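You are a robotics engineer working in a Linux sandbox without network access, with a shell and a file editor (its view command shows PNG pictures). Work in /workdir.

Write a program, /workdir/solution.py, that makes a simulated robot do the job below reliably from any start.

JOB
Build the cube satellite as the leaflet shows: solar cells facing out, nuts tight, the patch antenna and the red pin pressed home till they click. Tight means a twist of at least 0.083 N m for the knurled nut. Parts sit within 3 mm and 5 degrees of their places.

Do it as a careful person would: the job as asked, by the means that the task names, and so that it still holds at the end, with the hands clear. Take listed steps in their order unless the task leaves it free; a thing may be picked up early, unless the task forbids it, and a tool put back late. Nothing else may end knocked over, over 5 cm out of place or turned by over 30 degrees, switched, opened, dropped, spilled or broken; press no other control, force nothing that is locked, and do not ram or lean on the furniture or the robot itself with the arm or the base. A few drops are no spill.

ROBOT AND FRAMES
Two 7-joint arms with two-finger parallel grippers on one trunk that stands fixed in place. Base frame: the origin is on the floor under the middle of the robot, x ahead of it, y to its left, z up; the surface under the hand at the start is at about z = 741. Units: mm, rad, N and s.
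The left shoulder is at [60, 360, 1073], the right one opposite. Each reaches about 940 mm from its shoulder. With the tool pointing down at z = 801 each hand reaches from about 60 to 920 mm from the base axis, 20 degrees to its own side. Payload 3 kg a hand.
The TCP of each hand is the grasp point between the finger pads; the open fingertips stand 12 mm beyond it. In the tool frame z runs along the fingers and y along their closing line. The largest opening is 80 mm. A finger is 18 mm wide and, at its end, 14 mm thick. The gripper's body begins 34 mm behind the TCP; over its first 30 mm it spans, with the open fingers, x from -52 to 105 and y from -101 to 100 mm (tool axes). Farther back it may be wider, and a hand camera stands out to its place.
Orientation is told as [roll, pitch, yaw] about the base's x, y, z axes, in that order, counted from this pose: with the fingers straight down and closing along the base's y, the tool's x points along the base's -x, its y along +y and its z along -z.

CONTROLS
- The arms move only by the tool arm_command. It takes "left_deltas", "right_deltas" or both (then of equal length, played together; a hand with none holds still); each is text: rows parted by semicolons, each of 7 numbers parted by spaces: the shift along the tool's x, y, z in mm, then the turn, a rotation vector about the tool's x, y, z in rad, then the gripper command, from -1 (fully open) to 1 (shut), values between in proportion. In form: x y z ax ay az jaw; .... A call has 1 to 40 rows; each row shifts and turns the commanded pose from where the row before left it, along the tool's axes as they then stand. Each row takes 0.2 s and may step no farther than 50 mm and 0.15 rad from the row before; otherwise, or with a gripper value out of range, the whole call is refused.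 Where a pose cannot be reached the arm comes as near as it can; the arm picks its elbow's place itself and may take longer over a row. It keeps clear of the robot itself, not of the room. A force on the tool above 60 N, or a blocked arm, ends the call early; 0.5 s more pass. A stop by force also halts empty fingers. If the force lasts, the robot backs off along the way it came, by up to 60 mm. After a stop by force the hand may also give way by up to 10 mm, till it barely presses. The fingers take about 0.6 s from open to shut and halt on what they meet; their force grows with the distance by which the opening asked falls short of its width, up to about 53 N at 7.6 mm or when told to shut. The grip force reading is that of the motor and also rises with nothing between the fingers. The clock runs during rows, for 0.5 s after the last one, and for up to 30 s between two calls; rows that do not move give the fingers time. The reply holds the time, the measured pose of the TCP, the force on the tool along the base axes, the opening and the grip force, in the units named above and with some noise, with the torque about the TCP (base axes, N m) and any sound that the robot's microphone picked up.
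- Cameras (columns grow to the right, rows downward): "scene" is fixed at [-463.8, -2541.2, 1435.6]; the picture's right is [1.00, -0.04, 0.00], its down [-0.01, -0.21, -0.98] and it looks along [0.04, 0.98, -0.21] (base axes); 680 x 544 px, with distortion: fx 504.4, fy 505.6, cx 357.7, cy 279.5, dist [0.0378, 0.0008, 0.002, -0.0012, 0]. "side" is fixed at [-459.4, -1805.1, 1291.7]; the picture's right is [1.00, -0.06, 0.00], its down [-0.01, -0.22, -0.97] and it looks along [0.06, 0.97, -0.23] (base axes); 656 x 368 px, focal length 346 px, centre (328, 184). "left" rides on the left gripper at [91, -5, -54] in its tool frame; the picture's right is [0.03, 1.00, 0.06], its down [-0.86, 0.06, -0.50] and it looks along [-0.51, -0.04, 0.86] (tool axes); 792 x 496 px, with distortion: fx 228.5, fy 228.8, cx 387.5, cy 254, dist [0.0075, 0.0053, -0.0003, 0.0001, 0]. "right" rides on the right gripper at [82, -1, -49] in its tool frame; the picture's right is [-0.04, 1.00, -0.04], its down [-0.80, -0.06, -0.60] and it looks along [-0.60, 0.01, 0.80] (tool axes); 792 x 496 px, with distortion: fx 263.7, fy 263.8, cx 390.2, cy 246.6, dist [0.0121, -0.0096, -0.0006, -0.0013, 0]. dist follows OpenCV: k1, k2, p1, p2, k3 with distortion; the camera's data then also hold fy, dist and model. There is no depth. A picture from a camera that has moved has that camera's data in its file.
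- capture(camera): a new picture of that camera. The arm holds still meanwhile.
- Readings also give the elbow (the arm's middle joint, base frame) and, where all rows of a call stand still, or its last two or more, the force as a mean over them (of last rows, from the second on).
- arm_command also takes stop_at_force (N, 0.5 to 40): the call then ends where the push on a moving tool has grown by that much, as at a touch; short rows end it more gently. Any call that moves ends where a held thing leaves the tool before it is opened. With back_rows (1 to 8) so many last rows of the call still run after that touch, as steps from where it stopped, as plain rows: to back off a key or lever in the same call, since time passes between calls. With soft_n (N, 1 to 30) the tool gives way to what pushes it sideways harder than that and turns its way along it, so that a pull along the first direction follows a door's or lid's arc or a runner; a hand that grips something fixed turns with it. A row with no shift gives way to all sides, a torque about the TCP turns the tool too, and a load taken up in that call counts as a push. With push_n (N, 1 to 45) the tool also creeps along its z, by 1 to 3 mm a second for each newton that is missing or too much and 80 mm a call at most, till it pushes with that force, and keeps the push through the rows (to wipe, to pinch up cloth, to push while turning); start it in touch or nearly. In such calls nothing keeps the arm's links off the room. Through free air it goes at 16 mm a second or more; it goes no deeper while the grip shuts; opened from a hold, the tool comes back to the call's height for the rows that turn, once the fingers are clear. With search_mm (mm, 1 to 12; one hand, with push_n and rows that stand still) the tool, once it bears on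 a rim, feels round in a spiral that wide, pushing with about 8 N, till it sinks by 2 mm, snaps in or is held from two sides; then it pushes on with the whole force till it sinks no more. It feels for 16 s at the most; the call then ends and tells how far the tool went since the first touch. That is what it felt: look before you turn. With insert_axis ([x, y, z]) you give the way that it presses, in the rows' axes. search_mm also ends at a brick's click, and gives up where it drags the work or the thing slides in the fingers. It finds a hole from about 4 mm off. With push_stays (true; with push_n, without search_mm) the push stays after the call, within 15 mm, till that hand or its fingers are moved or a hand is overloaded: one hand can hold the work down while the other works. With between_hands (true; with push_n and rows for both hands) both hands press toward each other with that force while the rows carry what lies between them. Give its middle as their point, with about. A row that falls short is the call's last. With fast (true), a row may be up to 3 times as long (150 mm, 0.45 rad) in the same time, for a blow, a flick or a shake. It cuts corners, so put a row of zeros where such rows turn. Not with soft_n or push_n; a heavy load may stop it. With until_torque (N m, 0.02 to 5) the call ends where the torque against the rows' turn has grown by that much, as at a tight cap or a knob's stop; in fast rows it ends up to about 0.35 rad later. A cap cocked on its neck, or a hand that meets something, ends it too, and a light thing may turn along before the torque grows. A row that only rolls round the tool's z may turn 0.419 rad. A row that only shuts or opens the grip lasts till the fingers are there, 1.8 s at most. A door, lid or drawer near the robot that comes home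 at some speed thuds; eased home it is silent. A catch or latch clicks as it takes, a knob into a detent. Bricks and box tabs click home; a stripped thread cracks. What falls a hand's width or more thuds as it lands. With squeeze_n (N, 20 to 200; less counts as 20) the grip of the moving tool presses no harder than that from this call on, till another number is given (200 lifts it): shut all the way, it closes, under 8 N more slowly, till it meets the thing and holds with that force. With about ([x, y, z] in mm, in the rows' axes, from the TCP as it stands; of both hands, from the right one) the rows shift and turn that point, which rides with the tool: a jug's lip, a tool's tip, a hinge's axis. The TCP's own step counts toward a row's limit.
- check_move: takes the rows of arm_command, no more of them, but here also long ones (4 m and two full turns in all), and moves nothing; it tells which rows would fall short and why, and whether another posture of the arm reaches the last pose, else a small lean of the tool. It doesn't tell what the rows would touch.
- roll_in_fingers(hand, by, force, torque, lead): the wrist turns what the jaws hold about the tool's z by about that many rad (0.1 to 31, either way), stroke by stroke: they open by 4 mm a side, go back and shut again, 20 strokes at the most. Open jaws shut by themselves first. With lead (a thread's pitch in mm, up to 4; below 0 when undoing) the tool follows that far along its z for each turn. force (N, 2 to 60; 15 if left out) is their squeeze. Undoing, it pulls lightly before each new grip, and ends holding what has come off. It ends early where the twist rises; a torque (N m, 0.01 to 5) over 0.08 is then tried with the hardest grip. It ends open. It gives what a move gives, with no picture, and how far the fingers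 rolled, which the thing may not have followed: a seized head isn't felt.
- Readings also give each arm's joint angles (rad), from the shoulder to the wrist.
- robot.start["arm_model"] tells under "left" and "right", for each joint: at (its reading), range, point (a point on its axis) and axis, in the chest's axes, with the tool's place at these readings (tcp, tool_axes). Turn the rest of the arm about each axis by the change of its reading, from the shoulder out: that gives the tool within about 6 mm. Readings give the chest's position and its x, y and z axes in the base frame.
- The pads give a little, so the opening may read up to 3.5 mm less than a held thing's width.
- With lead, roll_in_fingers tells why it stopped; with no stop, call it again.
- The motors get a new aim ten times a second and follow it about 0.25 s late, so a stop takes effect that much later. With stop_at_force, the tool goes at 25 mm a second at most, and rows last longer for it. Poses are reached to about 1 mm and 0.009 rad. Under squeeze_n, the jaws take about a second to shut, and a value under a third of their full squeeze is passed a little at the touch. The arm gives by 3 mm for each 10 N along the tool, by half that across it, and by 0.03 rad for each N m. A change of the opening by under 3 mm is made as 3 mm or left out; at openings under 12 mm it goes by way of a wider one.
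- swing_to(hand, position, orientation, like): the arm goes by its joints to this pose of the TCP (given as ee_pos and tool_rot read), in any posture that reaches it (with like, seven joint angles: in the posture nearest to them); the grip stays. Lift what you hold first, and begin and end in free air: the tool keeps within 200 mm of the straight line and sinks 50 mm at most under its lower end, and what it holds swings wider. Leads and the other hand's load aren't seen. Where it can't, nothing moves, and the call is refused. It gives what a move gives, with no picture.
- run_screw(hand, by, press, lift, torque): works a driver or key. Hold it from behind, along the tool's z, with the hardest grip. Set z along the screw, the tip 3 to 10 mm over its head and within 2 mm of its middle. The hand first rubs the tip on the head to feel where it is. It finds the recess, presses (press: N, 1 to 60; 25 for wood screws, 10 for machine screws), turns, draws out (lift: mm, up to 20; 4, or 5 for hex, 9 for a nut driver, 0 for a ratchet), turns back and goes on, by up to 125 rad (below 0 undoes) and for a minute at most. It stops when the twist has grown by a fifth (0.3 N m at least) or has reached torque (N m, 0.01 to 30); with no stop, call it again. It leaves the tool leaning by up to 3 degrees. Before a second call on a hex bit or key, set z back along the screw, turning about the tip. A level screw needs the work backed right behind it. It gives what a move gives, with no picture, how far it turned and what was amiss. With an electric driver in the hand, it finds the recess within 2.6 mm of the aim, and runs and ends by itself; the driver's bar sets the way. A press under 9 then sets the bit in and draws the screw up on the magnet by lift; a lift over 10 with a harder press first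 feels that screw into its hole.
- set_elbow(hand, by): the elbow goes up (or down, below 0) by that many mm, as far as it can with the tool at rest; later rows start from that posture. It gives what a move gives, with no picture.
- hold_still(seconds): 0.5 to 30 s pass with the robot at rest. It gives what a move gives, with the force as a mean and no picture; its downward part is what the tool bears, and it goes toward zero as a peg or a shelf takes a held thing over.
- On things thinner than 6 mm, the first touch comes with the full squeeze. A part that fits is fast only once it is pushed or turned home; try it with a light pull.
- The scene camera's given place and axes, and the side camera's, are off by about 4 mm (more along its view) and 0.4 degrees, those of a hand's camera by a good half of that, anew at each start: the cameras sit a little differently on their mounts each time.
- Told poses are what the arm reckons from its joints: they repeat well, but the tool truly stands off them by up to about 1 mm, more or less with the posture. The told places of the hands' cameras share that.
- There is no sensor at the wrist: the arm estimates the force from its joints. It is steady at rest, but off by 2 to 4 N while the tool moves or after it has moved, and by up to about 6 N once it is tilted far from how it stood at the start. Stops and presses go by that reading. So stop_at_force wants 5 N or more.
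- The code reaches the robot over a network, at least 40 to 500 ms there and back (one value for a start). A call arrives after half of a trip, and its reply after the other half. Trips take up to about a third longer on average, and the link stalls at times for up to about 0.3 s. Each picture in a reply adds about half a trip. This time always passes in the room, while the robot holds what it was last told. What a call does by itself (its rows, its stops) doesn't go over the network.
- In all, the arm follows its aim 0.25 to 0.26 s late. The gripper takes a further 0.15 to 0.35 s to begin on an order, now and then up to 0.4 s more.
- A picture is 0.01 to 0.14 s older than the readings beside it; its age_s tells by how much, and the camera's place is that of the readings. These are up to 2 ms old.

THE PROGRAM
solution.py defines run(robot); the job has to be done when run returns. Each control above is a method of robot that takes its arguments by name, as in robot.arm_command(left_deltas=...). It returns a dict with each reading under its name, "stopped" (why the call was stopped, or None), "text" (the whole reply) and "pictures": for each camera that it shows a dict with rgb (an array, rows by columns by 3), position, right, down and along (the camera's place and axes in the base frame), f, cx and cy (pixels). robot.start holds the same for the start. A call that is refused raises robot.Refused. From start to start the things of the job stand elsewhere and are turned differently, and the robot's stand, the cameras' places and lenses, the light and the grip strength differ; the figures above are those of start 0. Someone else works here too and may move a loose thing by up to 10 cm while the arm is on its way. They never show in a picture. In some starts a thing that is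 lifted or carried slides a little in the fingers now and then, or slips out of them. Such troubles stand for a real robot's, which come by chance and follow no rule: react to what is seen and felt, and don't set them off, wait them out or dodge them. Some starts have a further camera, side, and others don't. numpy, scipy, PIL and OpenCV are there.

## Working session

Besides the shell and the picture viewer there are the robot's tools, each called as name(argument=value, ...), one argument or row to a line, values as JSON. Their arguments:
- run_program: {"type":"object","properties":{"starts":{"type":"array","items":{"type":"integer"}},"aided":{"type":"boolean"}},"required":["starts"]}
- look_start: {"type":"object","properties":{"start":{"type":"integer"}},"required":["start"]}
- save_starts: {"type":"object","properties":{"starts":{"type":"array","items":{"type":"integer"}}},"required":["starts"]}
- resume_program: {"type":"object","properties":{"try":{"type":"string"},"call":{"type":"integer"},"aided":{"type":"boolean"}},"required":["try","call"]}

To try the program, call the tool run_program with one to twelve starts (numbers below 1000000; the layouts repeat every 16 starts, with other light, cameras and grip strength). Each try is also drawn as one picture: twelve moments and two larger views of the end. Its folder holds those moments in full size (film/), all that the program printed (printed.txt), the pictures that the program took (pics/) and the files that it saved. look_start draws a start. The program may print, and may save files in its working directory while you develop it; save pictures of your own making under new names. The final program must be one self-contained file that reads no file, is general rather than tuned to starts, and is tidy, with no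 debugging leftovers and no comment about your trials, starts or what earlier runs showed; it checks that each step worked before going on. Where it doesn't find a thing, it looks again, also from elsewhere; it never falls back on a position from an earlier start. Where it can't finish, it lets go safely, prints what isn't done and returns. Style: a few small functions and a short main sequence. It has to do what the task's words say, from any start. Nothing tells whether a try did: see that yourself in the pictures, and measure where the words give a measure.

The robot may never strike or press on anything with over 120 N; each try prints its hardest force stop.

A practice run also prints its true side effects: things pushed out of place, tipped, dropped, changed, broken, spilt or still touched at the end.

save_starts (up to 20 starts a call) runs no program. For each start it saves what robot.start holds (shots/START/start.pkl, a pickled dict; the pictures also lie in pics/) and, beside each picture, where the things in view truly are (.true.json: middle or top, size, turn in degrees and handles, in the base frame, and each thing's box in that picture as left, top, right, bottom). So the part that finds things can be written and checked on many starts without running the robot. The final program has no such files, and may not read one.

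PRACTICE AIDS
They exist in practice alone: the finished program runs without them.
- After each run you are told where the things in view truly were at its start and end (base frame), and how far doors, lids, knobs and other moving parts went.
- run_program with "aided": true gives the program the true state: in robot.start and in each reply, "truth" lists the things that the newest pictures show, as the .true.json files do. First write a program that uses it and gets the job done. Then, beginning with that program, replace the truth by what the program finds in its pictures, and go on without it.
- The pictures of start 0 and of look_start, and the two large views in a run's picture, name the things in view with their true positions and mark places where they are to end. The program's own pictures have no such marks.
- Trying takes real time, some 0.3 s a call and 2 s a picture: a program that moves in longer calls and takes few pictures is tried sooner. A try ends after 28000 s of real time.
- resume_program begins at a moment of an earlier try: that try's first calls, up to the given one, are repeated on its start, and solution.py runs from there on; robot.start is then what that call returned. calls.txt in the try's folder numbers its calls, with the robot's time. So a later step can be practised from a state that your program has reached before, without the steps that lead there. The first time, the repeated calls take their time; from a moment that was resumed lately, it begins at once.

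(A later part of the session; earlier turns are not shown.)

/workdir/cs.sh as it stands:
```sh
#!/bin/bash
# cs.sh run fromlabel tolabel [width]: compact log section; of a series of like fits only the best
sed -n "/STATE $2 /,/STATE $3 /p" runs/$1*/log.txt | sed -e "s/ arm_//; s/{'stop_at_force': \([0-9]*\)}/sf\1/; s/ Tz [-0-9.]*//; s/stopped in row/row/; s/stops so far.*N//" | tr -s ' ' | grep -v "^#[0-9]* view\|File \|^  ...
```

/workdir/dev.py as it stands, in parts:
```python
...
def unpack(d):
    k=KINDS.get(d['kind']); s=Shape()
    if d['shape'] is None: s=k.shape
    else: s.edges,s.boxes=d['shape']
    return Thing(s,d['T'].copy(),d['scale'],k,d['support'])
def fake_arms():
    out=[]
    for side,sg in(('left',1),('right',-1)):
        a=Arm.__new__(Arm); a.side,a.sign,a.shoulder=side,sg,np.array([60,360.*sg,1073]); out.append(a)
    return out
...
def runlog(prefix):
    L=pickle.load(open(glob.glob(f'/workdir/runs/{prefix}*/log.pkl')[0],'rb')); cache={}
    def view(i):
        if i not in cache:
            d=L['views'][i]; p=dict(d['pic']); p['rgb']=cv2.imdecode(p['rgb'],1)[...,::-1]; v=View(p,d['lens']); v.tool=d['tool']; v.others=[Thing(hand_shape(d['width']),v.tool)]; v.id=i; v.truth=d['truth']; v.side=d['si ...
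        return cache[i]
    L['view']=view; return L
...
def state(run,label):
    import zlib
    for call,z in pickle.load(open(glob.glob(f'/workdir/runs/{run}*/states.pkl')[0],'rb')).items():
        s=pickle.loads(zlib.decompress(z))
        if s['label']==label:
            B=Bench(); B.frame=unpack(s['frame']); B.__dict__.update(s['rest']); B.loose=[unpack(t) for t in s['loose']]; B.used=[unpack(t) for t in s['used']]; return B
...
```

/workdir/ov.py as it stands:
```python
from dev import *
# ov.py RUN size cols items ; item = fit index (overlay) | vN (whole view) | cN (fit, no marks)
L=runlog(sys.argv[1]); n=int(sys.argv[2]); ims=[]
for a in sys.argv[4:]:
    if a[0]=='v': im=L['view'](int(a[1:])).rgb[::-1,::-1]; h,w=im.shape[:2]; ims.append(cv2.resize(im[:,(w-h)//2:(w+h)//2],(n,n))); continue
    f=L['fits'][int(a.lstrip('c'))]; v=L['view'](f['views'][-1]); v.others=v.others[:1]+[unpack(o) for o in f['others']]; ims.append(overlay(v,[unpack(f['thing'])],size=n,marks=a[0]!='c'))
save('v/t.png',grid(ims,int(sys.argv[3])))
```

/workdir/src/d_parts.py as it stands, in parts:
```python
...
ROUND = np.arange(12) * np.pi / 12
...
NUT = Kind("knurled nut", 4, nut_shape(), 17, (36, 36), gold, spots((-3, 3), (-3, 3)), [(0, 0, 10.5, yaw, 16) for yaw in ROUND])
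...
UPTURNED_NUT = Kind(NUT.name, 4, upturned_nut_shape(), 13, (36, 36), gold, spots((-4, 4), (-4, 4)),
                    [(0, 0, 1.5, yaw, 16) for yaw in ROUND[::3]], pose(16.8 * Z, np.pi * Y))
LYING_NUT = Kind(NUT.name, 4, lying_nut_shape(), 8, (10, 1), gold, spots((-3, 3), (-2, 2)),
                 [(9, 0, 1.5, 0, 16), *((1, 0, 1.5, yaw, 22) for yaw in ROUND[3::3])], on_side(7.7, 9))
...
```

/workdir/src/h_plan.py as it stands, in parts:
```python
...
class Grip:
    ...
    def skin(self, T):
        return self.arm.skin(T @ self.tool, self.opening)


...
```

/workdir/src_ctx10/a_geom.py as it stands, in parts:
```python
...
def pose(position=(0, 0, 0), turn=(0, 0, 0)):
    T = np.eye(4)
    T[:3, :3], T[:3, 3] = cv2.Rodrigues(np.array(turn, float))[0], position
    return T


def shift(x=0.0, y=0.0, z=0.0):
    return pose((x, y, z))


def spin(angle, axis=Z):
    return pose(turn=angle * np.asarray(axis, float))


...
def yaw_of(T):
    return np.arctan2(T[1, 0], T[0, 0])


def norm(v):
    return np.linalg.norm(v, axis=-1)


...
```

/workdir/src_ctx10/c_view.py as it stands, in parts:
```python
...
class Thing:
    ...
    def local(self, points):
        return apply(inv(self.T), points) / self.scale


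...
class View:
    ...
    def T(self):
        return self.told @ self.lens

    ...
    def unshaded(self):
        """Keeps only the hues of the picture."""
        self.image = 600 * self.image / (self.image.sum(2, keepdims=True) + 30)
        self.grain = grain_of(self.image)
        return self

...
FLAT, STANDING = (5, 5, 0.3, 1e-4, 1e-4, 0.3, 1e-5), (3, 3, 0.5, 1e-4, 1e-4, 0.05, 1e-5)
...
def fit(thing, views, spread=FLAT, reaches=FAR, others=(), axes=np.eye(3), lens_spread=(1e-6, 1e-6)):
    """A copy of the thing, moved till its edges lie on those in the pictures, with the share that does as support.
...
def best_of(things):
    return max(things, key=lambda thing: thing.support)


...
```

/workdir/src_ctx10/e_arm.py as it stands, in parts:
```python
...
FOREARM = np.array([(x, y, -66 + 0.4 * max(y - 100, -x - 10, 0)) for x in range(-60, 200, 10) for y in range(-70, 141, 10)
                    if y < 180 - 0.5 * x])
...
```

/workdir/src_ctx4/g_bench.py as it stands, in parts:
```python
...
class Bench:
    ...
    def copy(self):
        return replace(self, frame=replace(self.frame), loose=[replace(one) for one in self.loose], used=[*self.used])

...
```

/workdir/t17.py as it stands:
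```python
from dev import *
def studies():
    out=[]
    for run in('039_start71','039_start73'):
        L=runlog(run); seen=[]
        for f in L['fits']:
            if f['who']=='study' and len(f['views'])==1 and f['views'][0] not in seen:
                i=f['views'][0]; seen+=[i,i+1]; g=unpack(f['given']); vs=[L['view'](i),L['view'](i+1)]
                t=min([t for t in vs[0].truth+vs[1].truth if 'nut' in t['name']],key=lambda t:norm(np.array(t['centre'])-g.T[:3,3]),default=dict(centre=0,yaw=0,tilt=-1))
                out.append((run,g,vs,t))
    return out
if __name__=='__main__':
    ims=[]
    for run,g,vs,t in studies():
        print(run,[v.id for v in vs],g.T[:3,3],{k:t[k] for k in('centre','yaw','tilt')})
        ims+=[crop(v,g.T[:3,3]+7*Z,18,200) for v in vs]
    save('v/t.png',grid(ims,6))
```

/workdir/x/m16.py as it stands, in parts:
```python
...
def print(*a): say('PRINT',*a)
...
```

View /workdir/v/t.png

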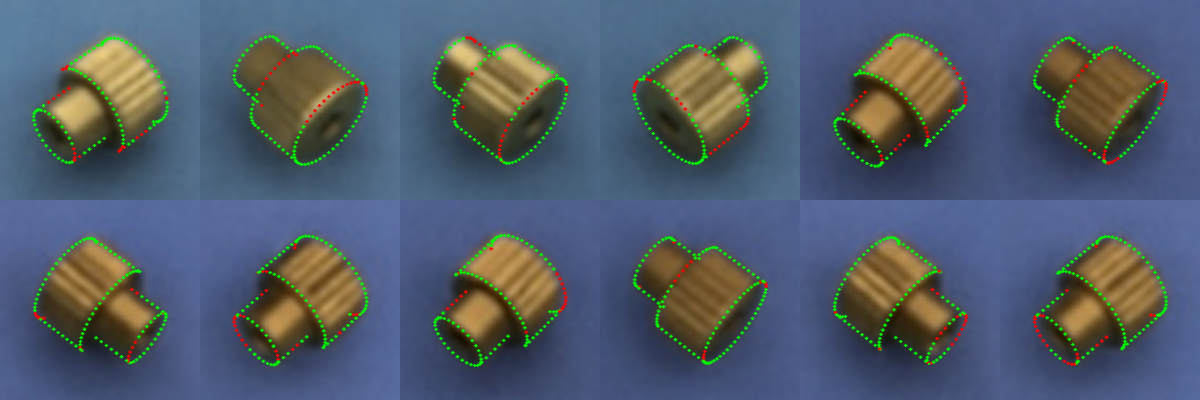

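```bash
cd /workdir; cat t16.py | cut -c1-260; cat t15.py | head -12 | cut -c1-260; grep -h "true knurled" runs/03[3-9]*/log.txt | awk '{print $(NF-2)}' | sort -n | uniq -c | tr '\n' ';' | tr -s ' '
```

```text
from dev import *
def one(a):
    run,label,vs=a; cv2.setNumThreads(1)
    B=state(run,label); L=runlog(run); V=[L['view'](i) for i in vs]; B.loose=[]; out=[]
    _s=B.sightings
    def show(kind,views,former):
        r=sorted(_s(kind,views,former),key=lambda x:-x[0])
        if kind.name[:3]=='knu': out.append('   %s '%(FALLEN.index(kind) if kind in FALLEN else '-')+' '.join('%.0f/%.0f(%.0f,%.0f)'%(1000*m,100*t.support,*t.T[:2,3]) for i,(m,t) in enumerate(r) if all(norm((t.T-u.T)[:2,3])>10 for _,u in r[:i]))[:150])
        return r
    B.sightings=show; B.find_loose(V)
    tr={tuple(t['centre'][:2]):t['tilt'] for v in V for t in v.truth or [] if 'nut' in t['name']}
    print(run,[(t.kind in FALLEN and 'F%d'%FALLEN.index(t.kind),*t.T[:2,3].round().astype(int).tolist()) for t in B.all_of(NUT)],tr,'\n'+'\n'.join(out))
from multiprocessing import Pool
Pool(2).map(one,[('033','dropped',range(-4,0)),('037_start55','step13',range(84,88)),('037_start55','step14',range(97,101)),('037_start59','step13',range(98,102)),('037_start59','step13',range(108,112))],1)
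from dev import *
def one(run):
    cv2.setNumThreads(1); L=runlog(run); B=state(run,'survey'); V=[L['view'](i) for i in range(2,6)]; known=B.loose; out=[]
    for kind in (*LOOSE_KINDS,*FALLEN):
        B.loose=[t for t in known if t.kind is not kind]
        if kind in FALLEN: B.missing=lambda k:1
        for s,t in B.sightings(kind,V,[]):
            near=best_views(V,t.T[:3,3]); ok=[k for k in known if k.kind is kind and norm((k.T-t.T)[:2,3])<6 and abs(wrap(yaw_of(inv(k.T)@t.T),2*np.pi/kind.turns[1]))<.15]
            if not ok and footprint([B.frame]+known,2)[cells(t.T[:3,3])]: continue
            ss=[fit(t,[v],STANDING,NEAR,B.things()).support for v in near]
            out.append((run,kind.name[:4]+(str(FALLEN.index(kind)) if kind in FALLEN else ''),bool(ok),t.support,ss,colour_share(t,V),s,t.T[:2,3]))
    return out
 314 0; 3 68; 14 90; 2 149;
```

```bash
cd /workdir; export OMP_NUM_THREADS=1; cat > t18.py <<'E'
from t17 import *
import copy
S=[s for s in studies() if s[3]['tilt']!=0]
for run in('037_start55','037_start59','037_start57','037_start58'):
    try: L=runlog(run); B=state(run,'survey')
    except Exception: continue
    for i,d in enumerate(L['views']):
        for t in d['truth'] or []:
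            if 'nut' in t['name'] and 40<t['tilt']<140 and t['centre'][2]<B.table+16 and norm(np.array(d['pic']['position'])-t['centre'])<190:
                z=B.table+4*(t['centre'][2]>B.table+9.5); S.append((run,Thing(None,shift(*t['centre'][:2],z),B.scale),[L['view'](i)],t))
for run,g,vs,t in S:
    hue=[copy.copy(v).unshaded() for v in vs]; row=[]
    for V in(vs,hue,vs+hue):
        row+=['|']
        for dip in(0,-.38):
            j=best_of(fit(Thing(LYING_NUT.shape,pose(g.T[:3,3],2*yaw*Z)@spin(dip,Y),g.scale,LYING_NUT),V,(5,5,1,*FLAT[3:])) for yaw in ROUND)
            row+=['%.2f@%4d'%(j.support,np.degrees(yaw_of(j.T)))]
        row+=['%.2f'%fit(Thing(k.shape,pose(g.T[:3,3]),g.scale,k),V,(5,5,1,*FLAT[3:])).support for k in(NUT,UPTURNED_NUT)]
    print(run[-2:],'%3d'%vs[0].id,t['tilt'],*row)
E
python3 t18.py | sed 's/0\././g'
```

```text
71  81 -1 | .36@-127 .39@-127 .33 .71 | .27@ -30 .38@ 144 .21 .40 | .25@ -58 .34@ 148 .29 .55
71  83 90 | .63@ -90 .32@-151 .13 .22 | .42@ -88 .36@ -98 .22 .16 | .54@ -89 .33@ -96 .17 .16
71  88 -1 | .32@-126 .38@-126 .41 .67 | .27@ 114 .36@ 144 .19 .39 | .24@-125 .32@-149 .29 .53
71  90 90 | .63@ -89 .37@-149 .15 .16 | .42@ -89 .38@ -99 .23 .18 | .52@ -89 .33@ -96 .20 .17
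71  95 -1 | .31@-118 .37@ 147 .35 .72 | .26@ -28 .37@ 145 .21 .44 | .25@ 116 .34@ 147 .28 .56
71  97 90 | .66@ -89 .38@ -96 .14 .22 | .36@ -89 .32@ -98 .24 .18 | .51@ -90 .34@ -96 .18 .18
71 100 -1 | .33@-117 .37@ 150 .33 .75 | .27@ -30 .40@ 143 .22 .42 | .26@ -58 .35@ 146 .30 .55
71 108 90 | .66@-176 .37@-117 .35 .33 | .41@-178 .32@ 171 .16 .20 | .50@-176 .29@  59 .18 .22
73  90 90 | .59@ -87 .35@  88 .31 .32 | .45@ -87 .33@ -93 .16 .22 | .53@ -87 .36@ -95 .26 .26
73  92 90 | .71@  -1 .38@ 179 .29 .38 | .42@  -3 .36@   0 .17 .27 | .56@  -2 .31@ 178 .32 .29
73  97 90 | .63@ -87 .33@   0 .25 .30 | .46@ -89 .41@ -94 .32 .21 | .53@ -87 .32@ -94 .24 .23
73  99 90 | .70@  -1 .35@  -4 .31 .37 | .48@   0 .39@   2 .17 .27 | .57@  -1 .31@  -2 .29 .28
73 103 90 | .64@ -89 .34@  94 .21 .22 | .44@ -87 .39@ -96 .28 .21 | .54@ -88 .31@ 119 .20 .25
73 105 90 | .71@  -2 .38@-176 .37 .33 | .46@  -2 .40@   2 .17 .25 | .55@  -2 .30@-177 .30 .26
73 111 90 | .65@   0 .36@   0 .32 .37 | .42@   0 .38@   1 .14 .26 | .50@   0 .31@   2 .26 .26
55  23 90 | .43@ -88 .40@  57 .37 .40 | .64@ -89 .44@ -90 .40 .37 | .57@ -90 .36@ -90 .37 .37
55  24 90 | .60@ -89 .44@-116 .33 .26 | .43@ -91 .52@-118 .35 .20 | .56@ -92 .49@-118 .33 .18
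55  25 68 | .43@ -98 .48@  -4 .41 .34 | .50@  -5 .36@   0 .43 .34 | .40@  -4 .43@  -3 .37 .28
55  26 68 | .00@   0 .00@   0 .00 .00 | .00@   0 .00@   0 .00 .00 | .00@   0 .00@   0 .00 .00
55  44 68 | .42@ -91 .57@  -6 .34 .26 | .33@ -30 .51@   0 .31 .17 | .31@ -31 .53@  -2 .35 .17
55  56 68 | .59@ 149 .53@ -64 .42 .34 | .53@ 147 .57@ -91 .46 .15 | .62@ 149 .67@ -70 .42 .33
55  57 90 | .00@   0 .00@   0 .00 .00 | .00@   0 .00@   0 .00 .00 | .00@   0 .00@   0 .00 .00
55  58 90 | .00@   0 .00@   0 .00 .00 | .00@   0 .00@   0 .00 .00 | .00@   0 .00@   0 .00 .00
55  77 68 | .47@ -22 .60@  -4 .39 .30 | .46@ -25 .38@   0 .33 .22 | .41@ -25 .49@  -3 .36 .24
55  83 68 | .34@-178 .56@  -3 .33 .35 | .36@ -64 .53@  -3 .34 .21 | .35@ -88 .56@  -3 .31 .24
55  88 68 | .42@ 153 .62@  -9 .27 .28 | .40@ -32 .50@  -7 .34 .30 | .42@ -30 .56@  -8 .25 .26
55  93 90 | .43@ -90 .39@ 179 .41 .28 | .60@ -91 .50@ -91 .37 .30 | .51@ -90 .31@ -92 .43 .36
55  96 68 | .40@ -24 .65@  -5 .31 .39 | .38@  92 .53@  -6 .32 .27 | .36@  92 .57@  -5 .27 .30
55 101 68 | .38@ 116 .55@ -10 .23 .41 | .39@ -32 .52@  -7 .27 .28 | .42@ -29 .56@  -9 .25 .33
55 106 68 | .33@ -93 .69@  -7 .23 .32 | .35@  94 .49@  -4 .26 .27 | .38@  94 .56@  -7 .31 .29
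55 111 68 | .39@ -26 .60@  -5 .27 .29 | .36@  94 .52@  -6 .32 .25 | .37@  94 .54@  -5 .27 .27
55 116 68 | .42@  93 .73@  -7 .28 .31 | .37@  95 .45@  -4 .32 .28 | .40@  94 .59@  -6 .32 .31
55 121 68 | .49@  -2 .68@  -6 .45 .40 | .43@  -6 .49@ 179 .42 .30 | .45@  -3 .54@  -6 .48 .33
59  21 90 | .51@   1 .31@   1 .41 .25 | .40@   0 .40@   0 .37 .29 | .41@   0 .33@   1 .35 .27
59  22 90 | .00@   0 .00@   0 .00 .00 | .00@   0 .00@   0 .00 .00 | .00@   0 .00@   0 .00 .00
59  23 90 | .41@  92 .38@  90 .28 .35 | .37@  89 .42@  90 .39 .35 | .42@  91 .34@  90 .33 .27
59  24 90 | .00@   0 .00@   0 .00 .00 | .00@   0 .00@   0 .00 .00 | .00@   0 .00@   0 .00 .00
59  30 90 | .58@  91 .37@  91 .33 .35 | .47@  91 .42@  91 .18 .15 | .51@  90 .39@  91 .25 .23
59  39 90 | .00@   0 .00@   0 .00 .00 | .00@   0 .00@   0 .00 .00 | .00@   0 .00@   0 .00 .00
59  50 90 | .00@   0 .00@   0 .00 .00 | .00@   0 .00@   0 .00 .00 | .00@   0 .00@   0 .00 .00
59  50 90 | .42@  91 .31@  88 .22 .22 | .39@  90 .44@  88 .18 .25 | .40@  91 .35@  89 .21 .24
59  54 90 | .44@-177 .33@  -4 .00 .27 | .46@ -97 .52@ 179 .00 .27 | .40@   2 .35@-179 .00 .24
59  56 90 | .44@  92 .40@   0 .14 .36 | .48@  89 .35@  -2 .23 .14 | .39@  90 .30@   0 .22 .27
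59  92 90 | .30@   0 .41@  54 .00 .25 | .33@   2 .35@ -87 .00 .33 | .37@-113 .35@  88 .00 .32
59  92 90 | .63@  91 .41@ 146 .26 .28 | .36@  90 .36@ 120 .30 .16 | .47@  91 .34@ 120 .31 .19
59  97 90 | .37@-178 .31@-149 .26 .21 | .48@  89 .36@  89 .32 .21 | .39@  90 .26@  90 .33 .25
59 102 90 | .35@-178 .28@  90 .20 .28 | .42@  89 .40@  91 .31 .27 | .37@  91 .29@  90 .26 .25
59 107 90 | .27@ 179 .33@  -1 .25 .18 | .38@  90 .40@  91 .34 .28 | .33@  89 .29@  90 .24 .24
59 112 90 | .53@   1 .33@  -1 .33 .27 | .47@   0 .32@  -1 .36 .29 | .53@   1 .32@   0 .27 .23
59 117 90 | .35@  -4 .34@  -4 .28 .28 | .46@  89 .39@  91 .32 .25 | .40@  91 .29@  92 .29 .25
59 122 90 | .34@-178 .30@-147 .31 .26 | .35@  89 .35@  90 .32 .27 | .35@  89 .26@  90 .29 .27
57  29 90 | .67@ -89 .48@ -90 .32 .39 | .47@ -89 .56@ -88 .21 .29 | .54@ -88 .45@ -90 .24 .34
57  31 90 | .53@ -90 .34@-179 .22 .24 | .53@ -89 .27@ -88 .15 .16 | .48@ -90 .21@ -86 .19 .21
57  31 68 | .39@ 149 .71@   0 .35 .27 | .34@ -60 .59@  -3 .20 .31 | .36@   1 .66@  -2 .25 .24
57  32 90 | .00@   0 .00@   0 .00 .00 | .00@   0 .00@   0 .00 .00 | .00@   0 .00@   0 .00 .00
57  46 90 | .49@  93 .46@  -7 .32 .27 | .42@ -80 .38@  56 .16 .23 | .39@ -89 .35@  25 .33 .18
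58  29 90 | .63@   0 .49@   0 .35 .29 | .39@   0 .58@   0 .16 .30 | .50@  -1 .47@   0 .25 .29
58  30 90 | .46@   1 .45@ 153 .29 .22 | .34@  -1 .37@ 122 .21 .13 | .45@   0 .31@ 120 .29 .17
58  31 90 | .60@   0 .40@   3 .34 .27 | .47@   0 .43@ 147 .32 .24 | .53@  -1 .34@   5 .29 .24
58  33 90 | .50@  -1 .36@-118 .30 .21 | .45@  -1 .29@ -30 .22 .19 | .48@  -1 .30@-118 .21 .20
58  38 90 | .61@  -1 .53@ 122 .43 .36 | .57@ 154 .54@ 149 .16 .28 | .54@  -3 .36@   2 .33 .27
58  46 90 | .54@   0 .41@  59 .33 .28 | .54@   0 .27@ -88 .24 .19 | .56@   0 .28@ -89 .27 .18
58  59 90 | .58@  -1 .31@  86 .29 .25 | .46@  -2 .42@   7 .22 .17 | .47@  -1 .28@   3 .24 .21
58  59 90 | .00@   0 .00@   0 .00 .00 | .00@   0 .00@   0 .00 .00 | .00@   0 .00@   0 .00 .00
58  88 90 | .46@  -1 .38@   1 .20 .17 | .48@ 112 .40@ 119 .31 .34 | .46@ 113 .33@   6 .16 .17
58  91 90 | .55@   0 .39@-117 .24 .26 | .57@   0 .36@ -26 .15 .20 | .58@  -1 .35@-118 .30 .21
58  92 90 | .48@ -41 .37@-150 .18 .28 | .55@ -51 .45@ -63 .16 .14 | .53@ -51 .32@ -64 .25 .22
58  93 90 | .32@ -53 .29@ -90 .28 .25 | .44@ -52 .37@ -48 .38 .27 | .31@ -35 .27@ -31 .32 .23
```

```bash
cd /workdir; ./cs.sh 039_start77 survey arranged 130 | grep -B7 "^PRINT" | head -30; ./cs.sh 039_start77 rack step11 140 | grep "sf12\|PRINT\|fit\|squeeze" | head -42;  ./cs.sh 039_start73 survey arranged 130 | grep -B8 "^PRINT" | head -30
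```

```text
#37 r sf10 [624.1 -35.8 839.9] F [ 0.3 0.4 -1.5] w 76.0 0.0 q0.6,0.1 
#38 r {'squeeze_n': 200} [623.5 -35.6 839.7] F [-0.5 -0.8 -1.4] w 67.9 58.4 q0.6,0.1 
#39 r [627.4 -36.6 883. ] F [-0.5 0.2 -1.4] w 57.9 0.0 q0.5,0.1 row 6 (right hand): the held thing left the tool; the commanded po
#40 r [627.7 -37. 882.8] F [-0.8 -0.4 -1.1] w 75.7 0.1 q0.5,0.1 
#41 r [627.7 -37.2 933. ] F [ 0.7 0.3 -3.4] w 75.7 0.0 q0.5,0.1 
#42 r [627.6 -37. 933.1] F [ 0.7 0.3 -3.5] w 79.8 0.0 q0.5,0.1 
 fit 11 follow frame [17] sup 0.27 at [640.17 -24.61 732.57] -15.9 moved [-29.89 -5.08 -0.01] [-0. -0. 3.99]
PRINT Trouble: the frame is not where it was expected
--
 fit 20 follow frame [23] sup 0.60 at [670.13 -30.54 732.6 ] -18.4 moved [ 0.3 -0.47 0.01] [-0. -0. 0.27]
#66 r [662.2 -52.2 999.9] F [-0.7 0.5 -2.5] w 79.9 0.0 q0.5,0.3 
#67 r [ 420. -480.1 1080. ] F [-0.6 0.2 -2.5] w 79.9 0.0 q-0.5,-0.1 
#68 l [867.9 77.1 792.7] F [1.9 0.2 1.2] w 56.0 0.0 q1.3,-0.0 
 fit 22 follow red pin [24] sup 0.56 at [863.5 72.09 732.42] -136.3 moved [-0.68 0.08 -0.06] [-0. -0. -0.6]
#70 l [869.5 78.4 773.8] F [ 1.6 -0.7 0. ] w 34.0 0.0 q1.3,-0.0 
#71 l sf10 [871.4 80.4 764.3] F [0.4 0. 0.4] w 34.0 0.1 q1.3,-0.0 the left forearm leant on something, up to 32 N | stops so far: 
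PRINT Trouble: the fingers met something at the red pin
--
#86 l {'squeeze_n': 200} [869.9 78.2 749.3] F [3.6 0.3 2. ] w 12.2 57.7 q1.4,-0.2 stops so far: 1
#87 l [827.4 76.2 799.3] F [2.6 0.7 1.6] w 12.2 57.9 q1.1,-0.3 stops so far: 1
#88 l sf10 [827.1 76.7 749.6] F [ 2.3 -0.1 2.9] w 12.2 57.7 q1.2,-0.3 stops so far: 1
#89 l [827.1 76.5 749.8] F [ 2.3 -0.1 3.1] w 34.2 0.0 q1.2,-0.3 stops so far: 1
#90 l [827.5 76.2 800. ] F [ 1.2 -0.4 -0.7] w 34.2 0.1 q1.1,-0.3 stops so far: 1
#91 l [827.4 76. 799.9] F [ 1.3 -0.4 -0.8] w 79.9 0.0 q1.1,-0.3 stops so far: 1
 fit 26 follow red pin [30] sup 0.17 at [815.67 68.16 732.6 ] -135.5 moved [ 4.4 -1.66 0.01] [ 0. -0. 0.79]
PRINT Trouble: the red pin is not where it was expected
 fit 332 follow antenna deck [73] sup 0.77 at [856.02 358.32 735.98] 152.5 moved [-0.07 -0.74 -0.55] [ 0. 0. -0.55]
#309 l {'squeeze_n': 200} [855.7 358.6 782.1] F [0.8 1.5 3.4] w 39.8 57.4 q1.1,-0.1 stops so far: 1
 fit 334 firm antenna deck [74] sup 0.30 at [658.51 40.26 876.9 ] 0.7 moved [-1.18 -0.73 0.09] [ 0.04 -0.08 -0.12]
 fit 336 follow frame [74] sup 0.67 at [660.1 40.93 732.57] 1.0 moved [-0.61 0.06 -0.01] [-0. 0. -0.23]
 fit 337 watch frame [75] sup 0.55 at [660.1 40.93 732.57] 1.0 moved [ 0. -0. 0.] [ 0. -0. -0.]
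 fit 338 firm antenna deck [74, 75] sup 0.36 at [658.66 40.11 876.73] 0.7 moved [-1.02 -0.88 -0.08] [ 0.12 -0.09 -0.12]
 fit 340 best_slid antenna deck [74, 75] sup 0.39 at [659.36 40.64 875.88] 0.8 moved [-0.31 -0.37 -0.92] [ 0.36 -0.54 0.05]
#317 l sf12 [662.7 42.1 903.8] F [1.7 0.3 2.3] w 39.4 56.2 q0.7,-0.6 stops so far: 1 | row 1 (left hand): FORCE
 fit 351 firm antenna deck [76] sup 0.30 at [659.26 40.69 876.81] 1.1 moved [-0.61 -0.36 0.13] [ 0.02 -0.03 -0.02]
 fit 353 follow frame [76] sup 0.69 at [660.22 41.14 732.58] 1.0 moved [0.12 0.21 0.01] [-0. 0. -0.01]
 fit 354 watch frame [77] sup 0.60 at [660.22 41.14 732.58] 1.0 moved [ 0. -0. 0.] [0. 0. 0.]
 fit 355 firm antenna deck [76, 77] sup 0.28 at [659.57 40.79 876.64] 1.2 moved [-0.3 -0.27 -0.04] [0.08 0.01 0.09]
 fit 363 best_slid antenna deck [76, 77] sup 0.33 at [659.69 41.54 873.98] 1.2 moved [-0.18 0.46 3.3 ] [-0.83 -0.84 0.11]
#324 l sf12 [663.4 40.5 904.5] F [0.8 0.8 2.7] w 39.4 55.5 q0.7,-0.6 stops so far: 1 | row 1 (left hand): FORCE
 fit 368 firm antenna deck [78] sup 0.26 at [660.11 41.71 876.28] 1.1 moved [-0.1 0.32 0.01] [-0.01 -0.02 0.02]
 fit 370 follow frame [78] sup 0.64 at [660.12 41.2 732.57] 1.1 moved [-0.09 0.06 -0.01] [-0. 0. 0.06]
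 fit 371 watch frame [79] sup 0.55 at [660.12 41.2 732.57] 1.1 moved [-0. -0. 0.] [0. 0. 0.]
 fit 372 firm antenna deck [78, 79] sup 0.31 at [660.15 41.71 876.35] 1.1 moved [-0.07 0.32 0.08] [-0.05 -0.01 0.08]
 fit 377 best_slid antenna deck [78, 79] sup 0.32 at [660.33 41.9 876.21] 1.1 moved [0.1 0.5 2.94] [-0.27 -0.49 0.08]
#331 l sf12 [664.5 41.8 903.8] F [ 2.9 -0.6 2.4] w 39.3 55.8 q0.7,-0.6 stops so far: 1 | row 1 (left hand): FORCE
 fit 385 firm antenna deck [80] sup 0.27 at [659.89 41.52 876.4 ] 1.0 moved [-0.07 -0.09 0.03] [-0.01 -0.02 -0.15]
 fit 387 follow frame [80] sup 0.69 at [659.82 41.13 732.57] 0.9 moved [-0.3 -0.07 -0. ] [-0. 0. -0.19]
 fit 388 watch frame [81] sup 0.57 at [659.82 41.13 732.57] 0.9 moved [ 0. -0. 0.] [ 0. -0. -0.]
 fit 389 firm antenna deck [80, 81] sup 0.33 at [659.95 41.57 876.42] 1.1 moved [-0.02 -0.04 0.05] [ 0.02 -0.02 -0.06]
 fit 391 best_slid antenna deck [80, 81] sup 0.34 at [660.08 41.72 876.68] 1.2 moved [0.12 0.11 0.32] [ 0.4 -0.45 0.04]
#338 l sf12 [661.6 39. 903.6] F [1.3 0.8 2.6] w 39.3 55.2 q0.7,-0.6 stops so far: 1 | row 1 (left hand): FORCE
 fit 402 firm antenna deck [82] sup 0.29 at [659.85 40.9 876.23] 1.0 moved [ 0.17 0.23 -0.04] [-0. 0.02 0.16]
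 fit 404 follow frame [82] sup 0.72 at [660.22 40.85 732.56] 0.8 moved [ 0.4 -0.28 -0. ] [-0. 0. -0.09]
 fit 405 watch frame [83] sup 0.57 at [660.22 40.85 732.56] 0.8 moved [ 0. -0. 0.] [ 0. -0. 0.]
 fit 406 firm antenna deck [82, 83] sup 0.33 at [659.85 40.96 876.3 ] 1.0 moved [0.16 0.3 0.03] [-0.04 0.01 0.22]
 fit 408 best_slid antenna deck [82, 83] sup 0.33 at [659.81 40.8 876.69] 1.1 moved [0.13 0.13 0.42] [-0.33 -0.02 0.28]
#345 l sf12 [661.6 40. 903.3] F [-0.4 1.4 1. ] w 39.4 55.6 q0.7,-0.6 stops so far: 1 | row 1 (left hand): FORCE
 fit 419 firm antenna deck [84] sup 0.26 at [659.92 40.8 876.53] 0.8 moved [-0.26 -0.16 0.02] [ 0.01 -0.01 0.08]
 fit 421 follow frame [84] sup 0.70 at [660.06 40.96 732.58] 0.9 moved [-0.16 0.11 0.02] [-0. 0. 0.11]
 fit 422 watch frame [85] sup 0.55 at [660.06 40.96 732.58] 0.9 moved [ 0. -0. 0.] [ 0. -0. -0.]
 fit 423 firm antenna deck [84, 85] sup 0.31 at [660.21 40.98 876.56] 1.1 moved [0.04 0.01 0.05] [0.01 0.03 0.4 ]
 fit 428 best_slid antenna deck [84, 85] sup 0.32 at [660.13 41.3 876.08] 0.9 moved [-0.04 0.34 2.57] [-0.49 -0.45 0.12]
#352 l sf12 [662. 39.2 903.8] F [-1. -0.4 1.1] w 39.3 55.9 q0.7,-0.5 stops so far: 1 | row 1 (left hand): FORCE
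PRINT Trouble: the antenna deck does not go in
 fit 437 follow antenna deck [90] sup 0.66 at [857.49 357.73 736.04] 156.6 moved [-0.29 -0.75 -0.56] [ 0. 0. -0.03]
#373 l {'squeeze_n': 200} [857.9 357.9 781.8] F [0.2 0.5 2.5] w 39.8 58.2 q1.2,-0.5 stops so far: 1
 fit 438 firm antenna deck [91] sup 0.64 at [659.38 39.59 876.6 ] 1.3 moved [-0.16 0.06 0.01] [ 0.01 -0.03 -0.12]
#36 r [652.4 -12.4 868.6] F [1.2 0.6 1. ] w 77.0 0.0 q0.7,0.0 
#37 r sf10 [652.6 -12.1 844.3] F [ 1.3 -0.7 0.6] w 77.0 0.0 q0.7,0.0 
#38 r {'squeeze_n': 200} [652.3 -12.2 844.3] F [ 0.2 -1.1 0.3] w 69.1 33.9 q0.7,0.0 
#39 r [655.1 8.8 887. ] F [ 0.8 -1. 0.1] w 19.1 0.1 q0.7,0.0 row 9 (right hand): the held thing left the tool; the commanded pose 
#40 r [655.3 8.7 887.1] F [ 0.6 -0.6 0.5] w 76.5 0.0 q0.7,0.0 
#41 r [654.9 8.5 937.1] F [ 0.1 0.6 -1.1] w 76.5 0.1 q0.6,0.0 
#42 r [654.9 8.5 937. ] F [ 0.2 0.3 -1. ] w 80.0 0.1 q0.6,0.0 
 fit 9 follow frame [17] sup 0.09 at [644.11 74.1 736.19] 177.7 moved [26.07 -2.73 0.03] [0. 0. 0.69]
PRINT Trouble: the frame is not where it was expected
```

```bash
cd /workdir; export OMP_NUM_THREADS=1; grep -l "leant" runs/03*/log.txt | tr '\n' ' '; grep -h "firm antenna" runs/03[89]*/log.txt | awk '{split($0,a,"sup "); printf "%s ", substr(a[2],1,4)}'; echo; cat > w18.py <<'E'
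from dev import *
L=runlog('039_start77'); A=fake_arms(); v=L['view'](24); F=unpack(L['fits'][20]['thing'])
T=shift(3.5,3.3,-28.4)@v.tool; print(T[:3,2],T[:3,0])
P=A[0].skin(T,34)[-len(FOREARM):]; loc=F.local(P)
d=np.maximum(abs(loc[:,:2])-50,0); dist=np.hypot(norm(d),np.maximum(loc[:,2]-121,0)); i=dist.argmin(); print(dist[i],FOREARM[i],loc[i],P[:,2].min())
for k in(23,25,26,27,28,29): print(k,[(t['name'][:5],t['centre'][:2],t['yaw']) for t in L['view'](k).truth if any(n in t['name'] for n in('frame','radio','batt','rack'))])
for k in(73,74,75): print(k,[(t['centre'],t['yaw'],t['tilt']) for t in L['view'](k).truth if 'deck' in t['name'] or 'frame' in t['name']])
E
python3 w18.py; python3 ov.py 039_start77 400 3 334 338 438; ls runs/039_start77/film | head -20
```

```text
runs/039_start77/log.txt 0.67 0.67 0.64 0.63 0.16 0.39 0.23 0.43 0.28 0.41 0.30 0.47 0.39 0.51 0.44 0.40 0.65 0.69 0.69 0.62 0.66 0.61 0.67 0.64 0.71 0.65 0.43 0.45 0.61 0.55 0.62 0.30 0.36 0.30 0.28 0.26 0.31 0.27 0.33 0.29 0.33 0.26 0.31 0.64 0.70 0.74 0.70 
[ 0.565  0.156 -0.81 ] [0.779 0.22  0.586]
0.22972970871095555 [-60. 140. -46.] [-16.184  50.23   43.622] 774.9599589570743
23 [('satel', [670.0, -30.0], -19.0), ('batte', [851.0, 212.0], 99.0), ('radio', [703.0, 221.0], 138.0)]
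25 [('satel', [667.0, -38.0], -17.0), ('batte', [851.0, 212.0], 99.0), ('radio', [703.0, 221.0], 138.0)]
26 [('satel', [667.0, -38.0], -17.0), ('batte', [851.0, 212.0], 99.0), ('radio', [703.0, 221.0], 138.0)]
27 [('satel', [667.0, -38.0], -17.0), ('batte', [851.0, 212.0], 99.0), ('radio', [703.0, 221.0], 138.0)]
28 [('satel', [667.0, -38.0], -17.0), ('batte', [851.0, 212.0], 99.0), ('radio', [703.0, 221.0], 138.0)]
29 [('satel', [667.0, -38.0], -17.0), ('batte', [851.0, 212.0], 99.0), ('radio', [703.0, 221.0], 138.0)]
73 [([660.0, 41.0, 794.0], 1.0, 0), ([856.0, 358.0, 760.0], 153.0, 0)]
74 [([660.0, 41.0, 794.0], 1.0, 0), ([660.0, 41.0, 899.0], 5.0, 0)]
75 [([660.0, 41.0, 794.0], 1.0, 0), ([660.0, 41.0, 899.0], 5.0, 0)]
00_0s.png
01_31s.png
02_100s.png
03_129s.png
04_202s.png
05_288s.png
06_438s.png
07_543s.png
08_672s.png
09_832s.png
10_1169s.png
11_1338s.png
```

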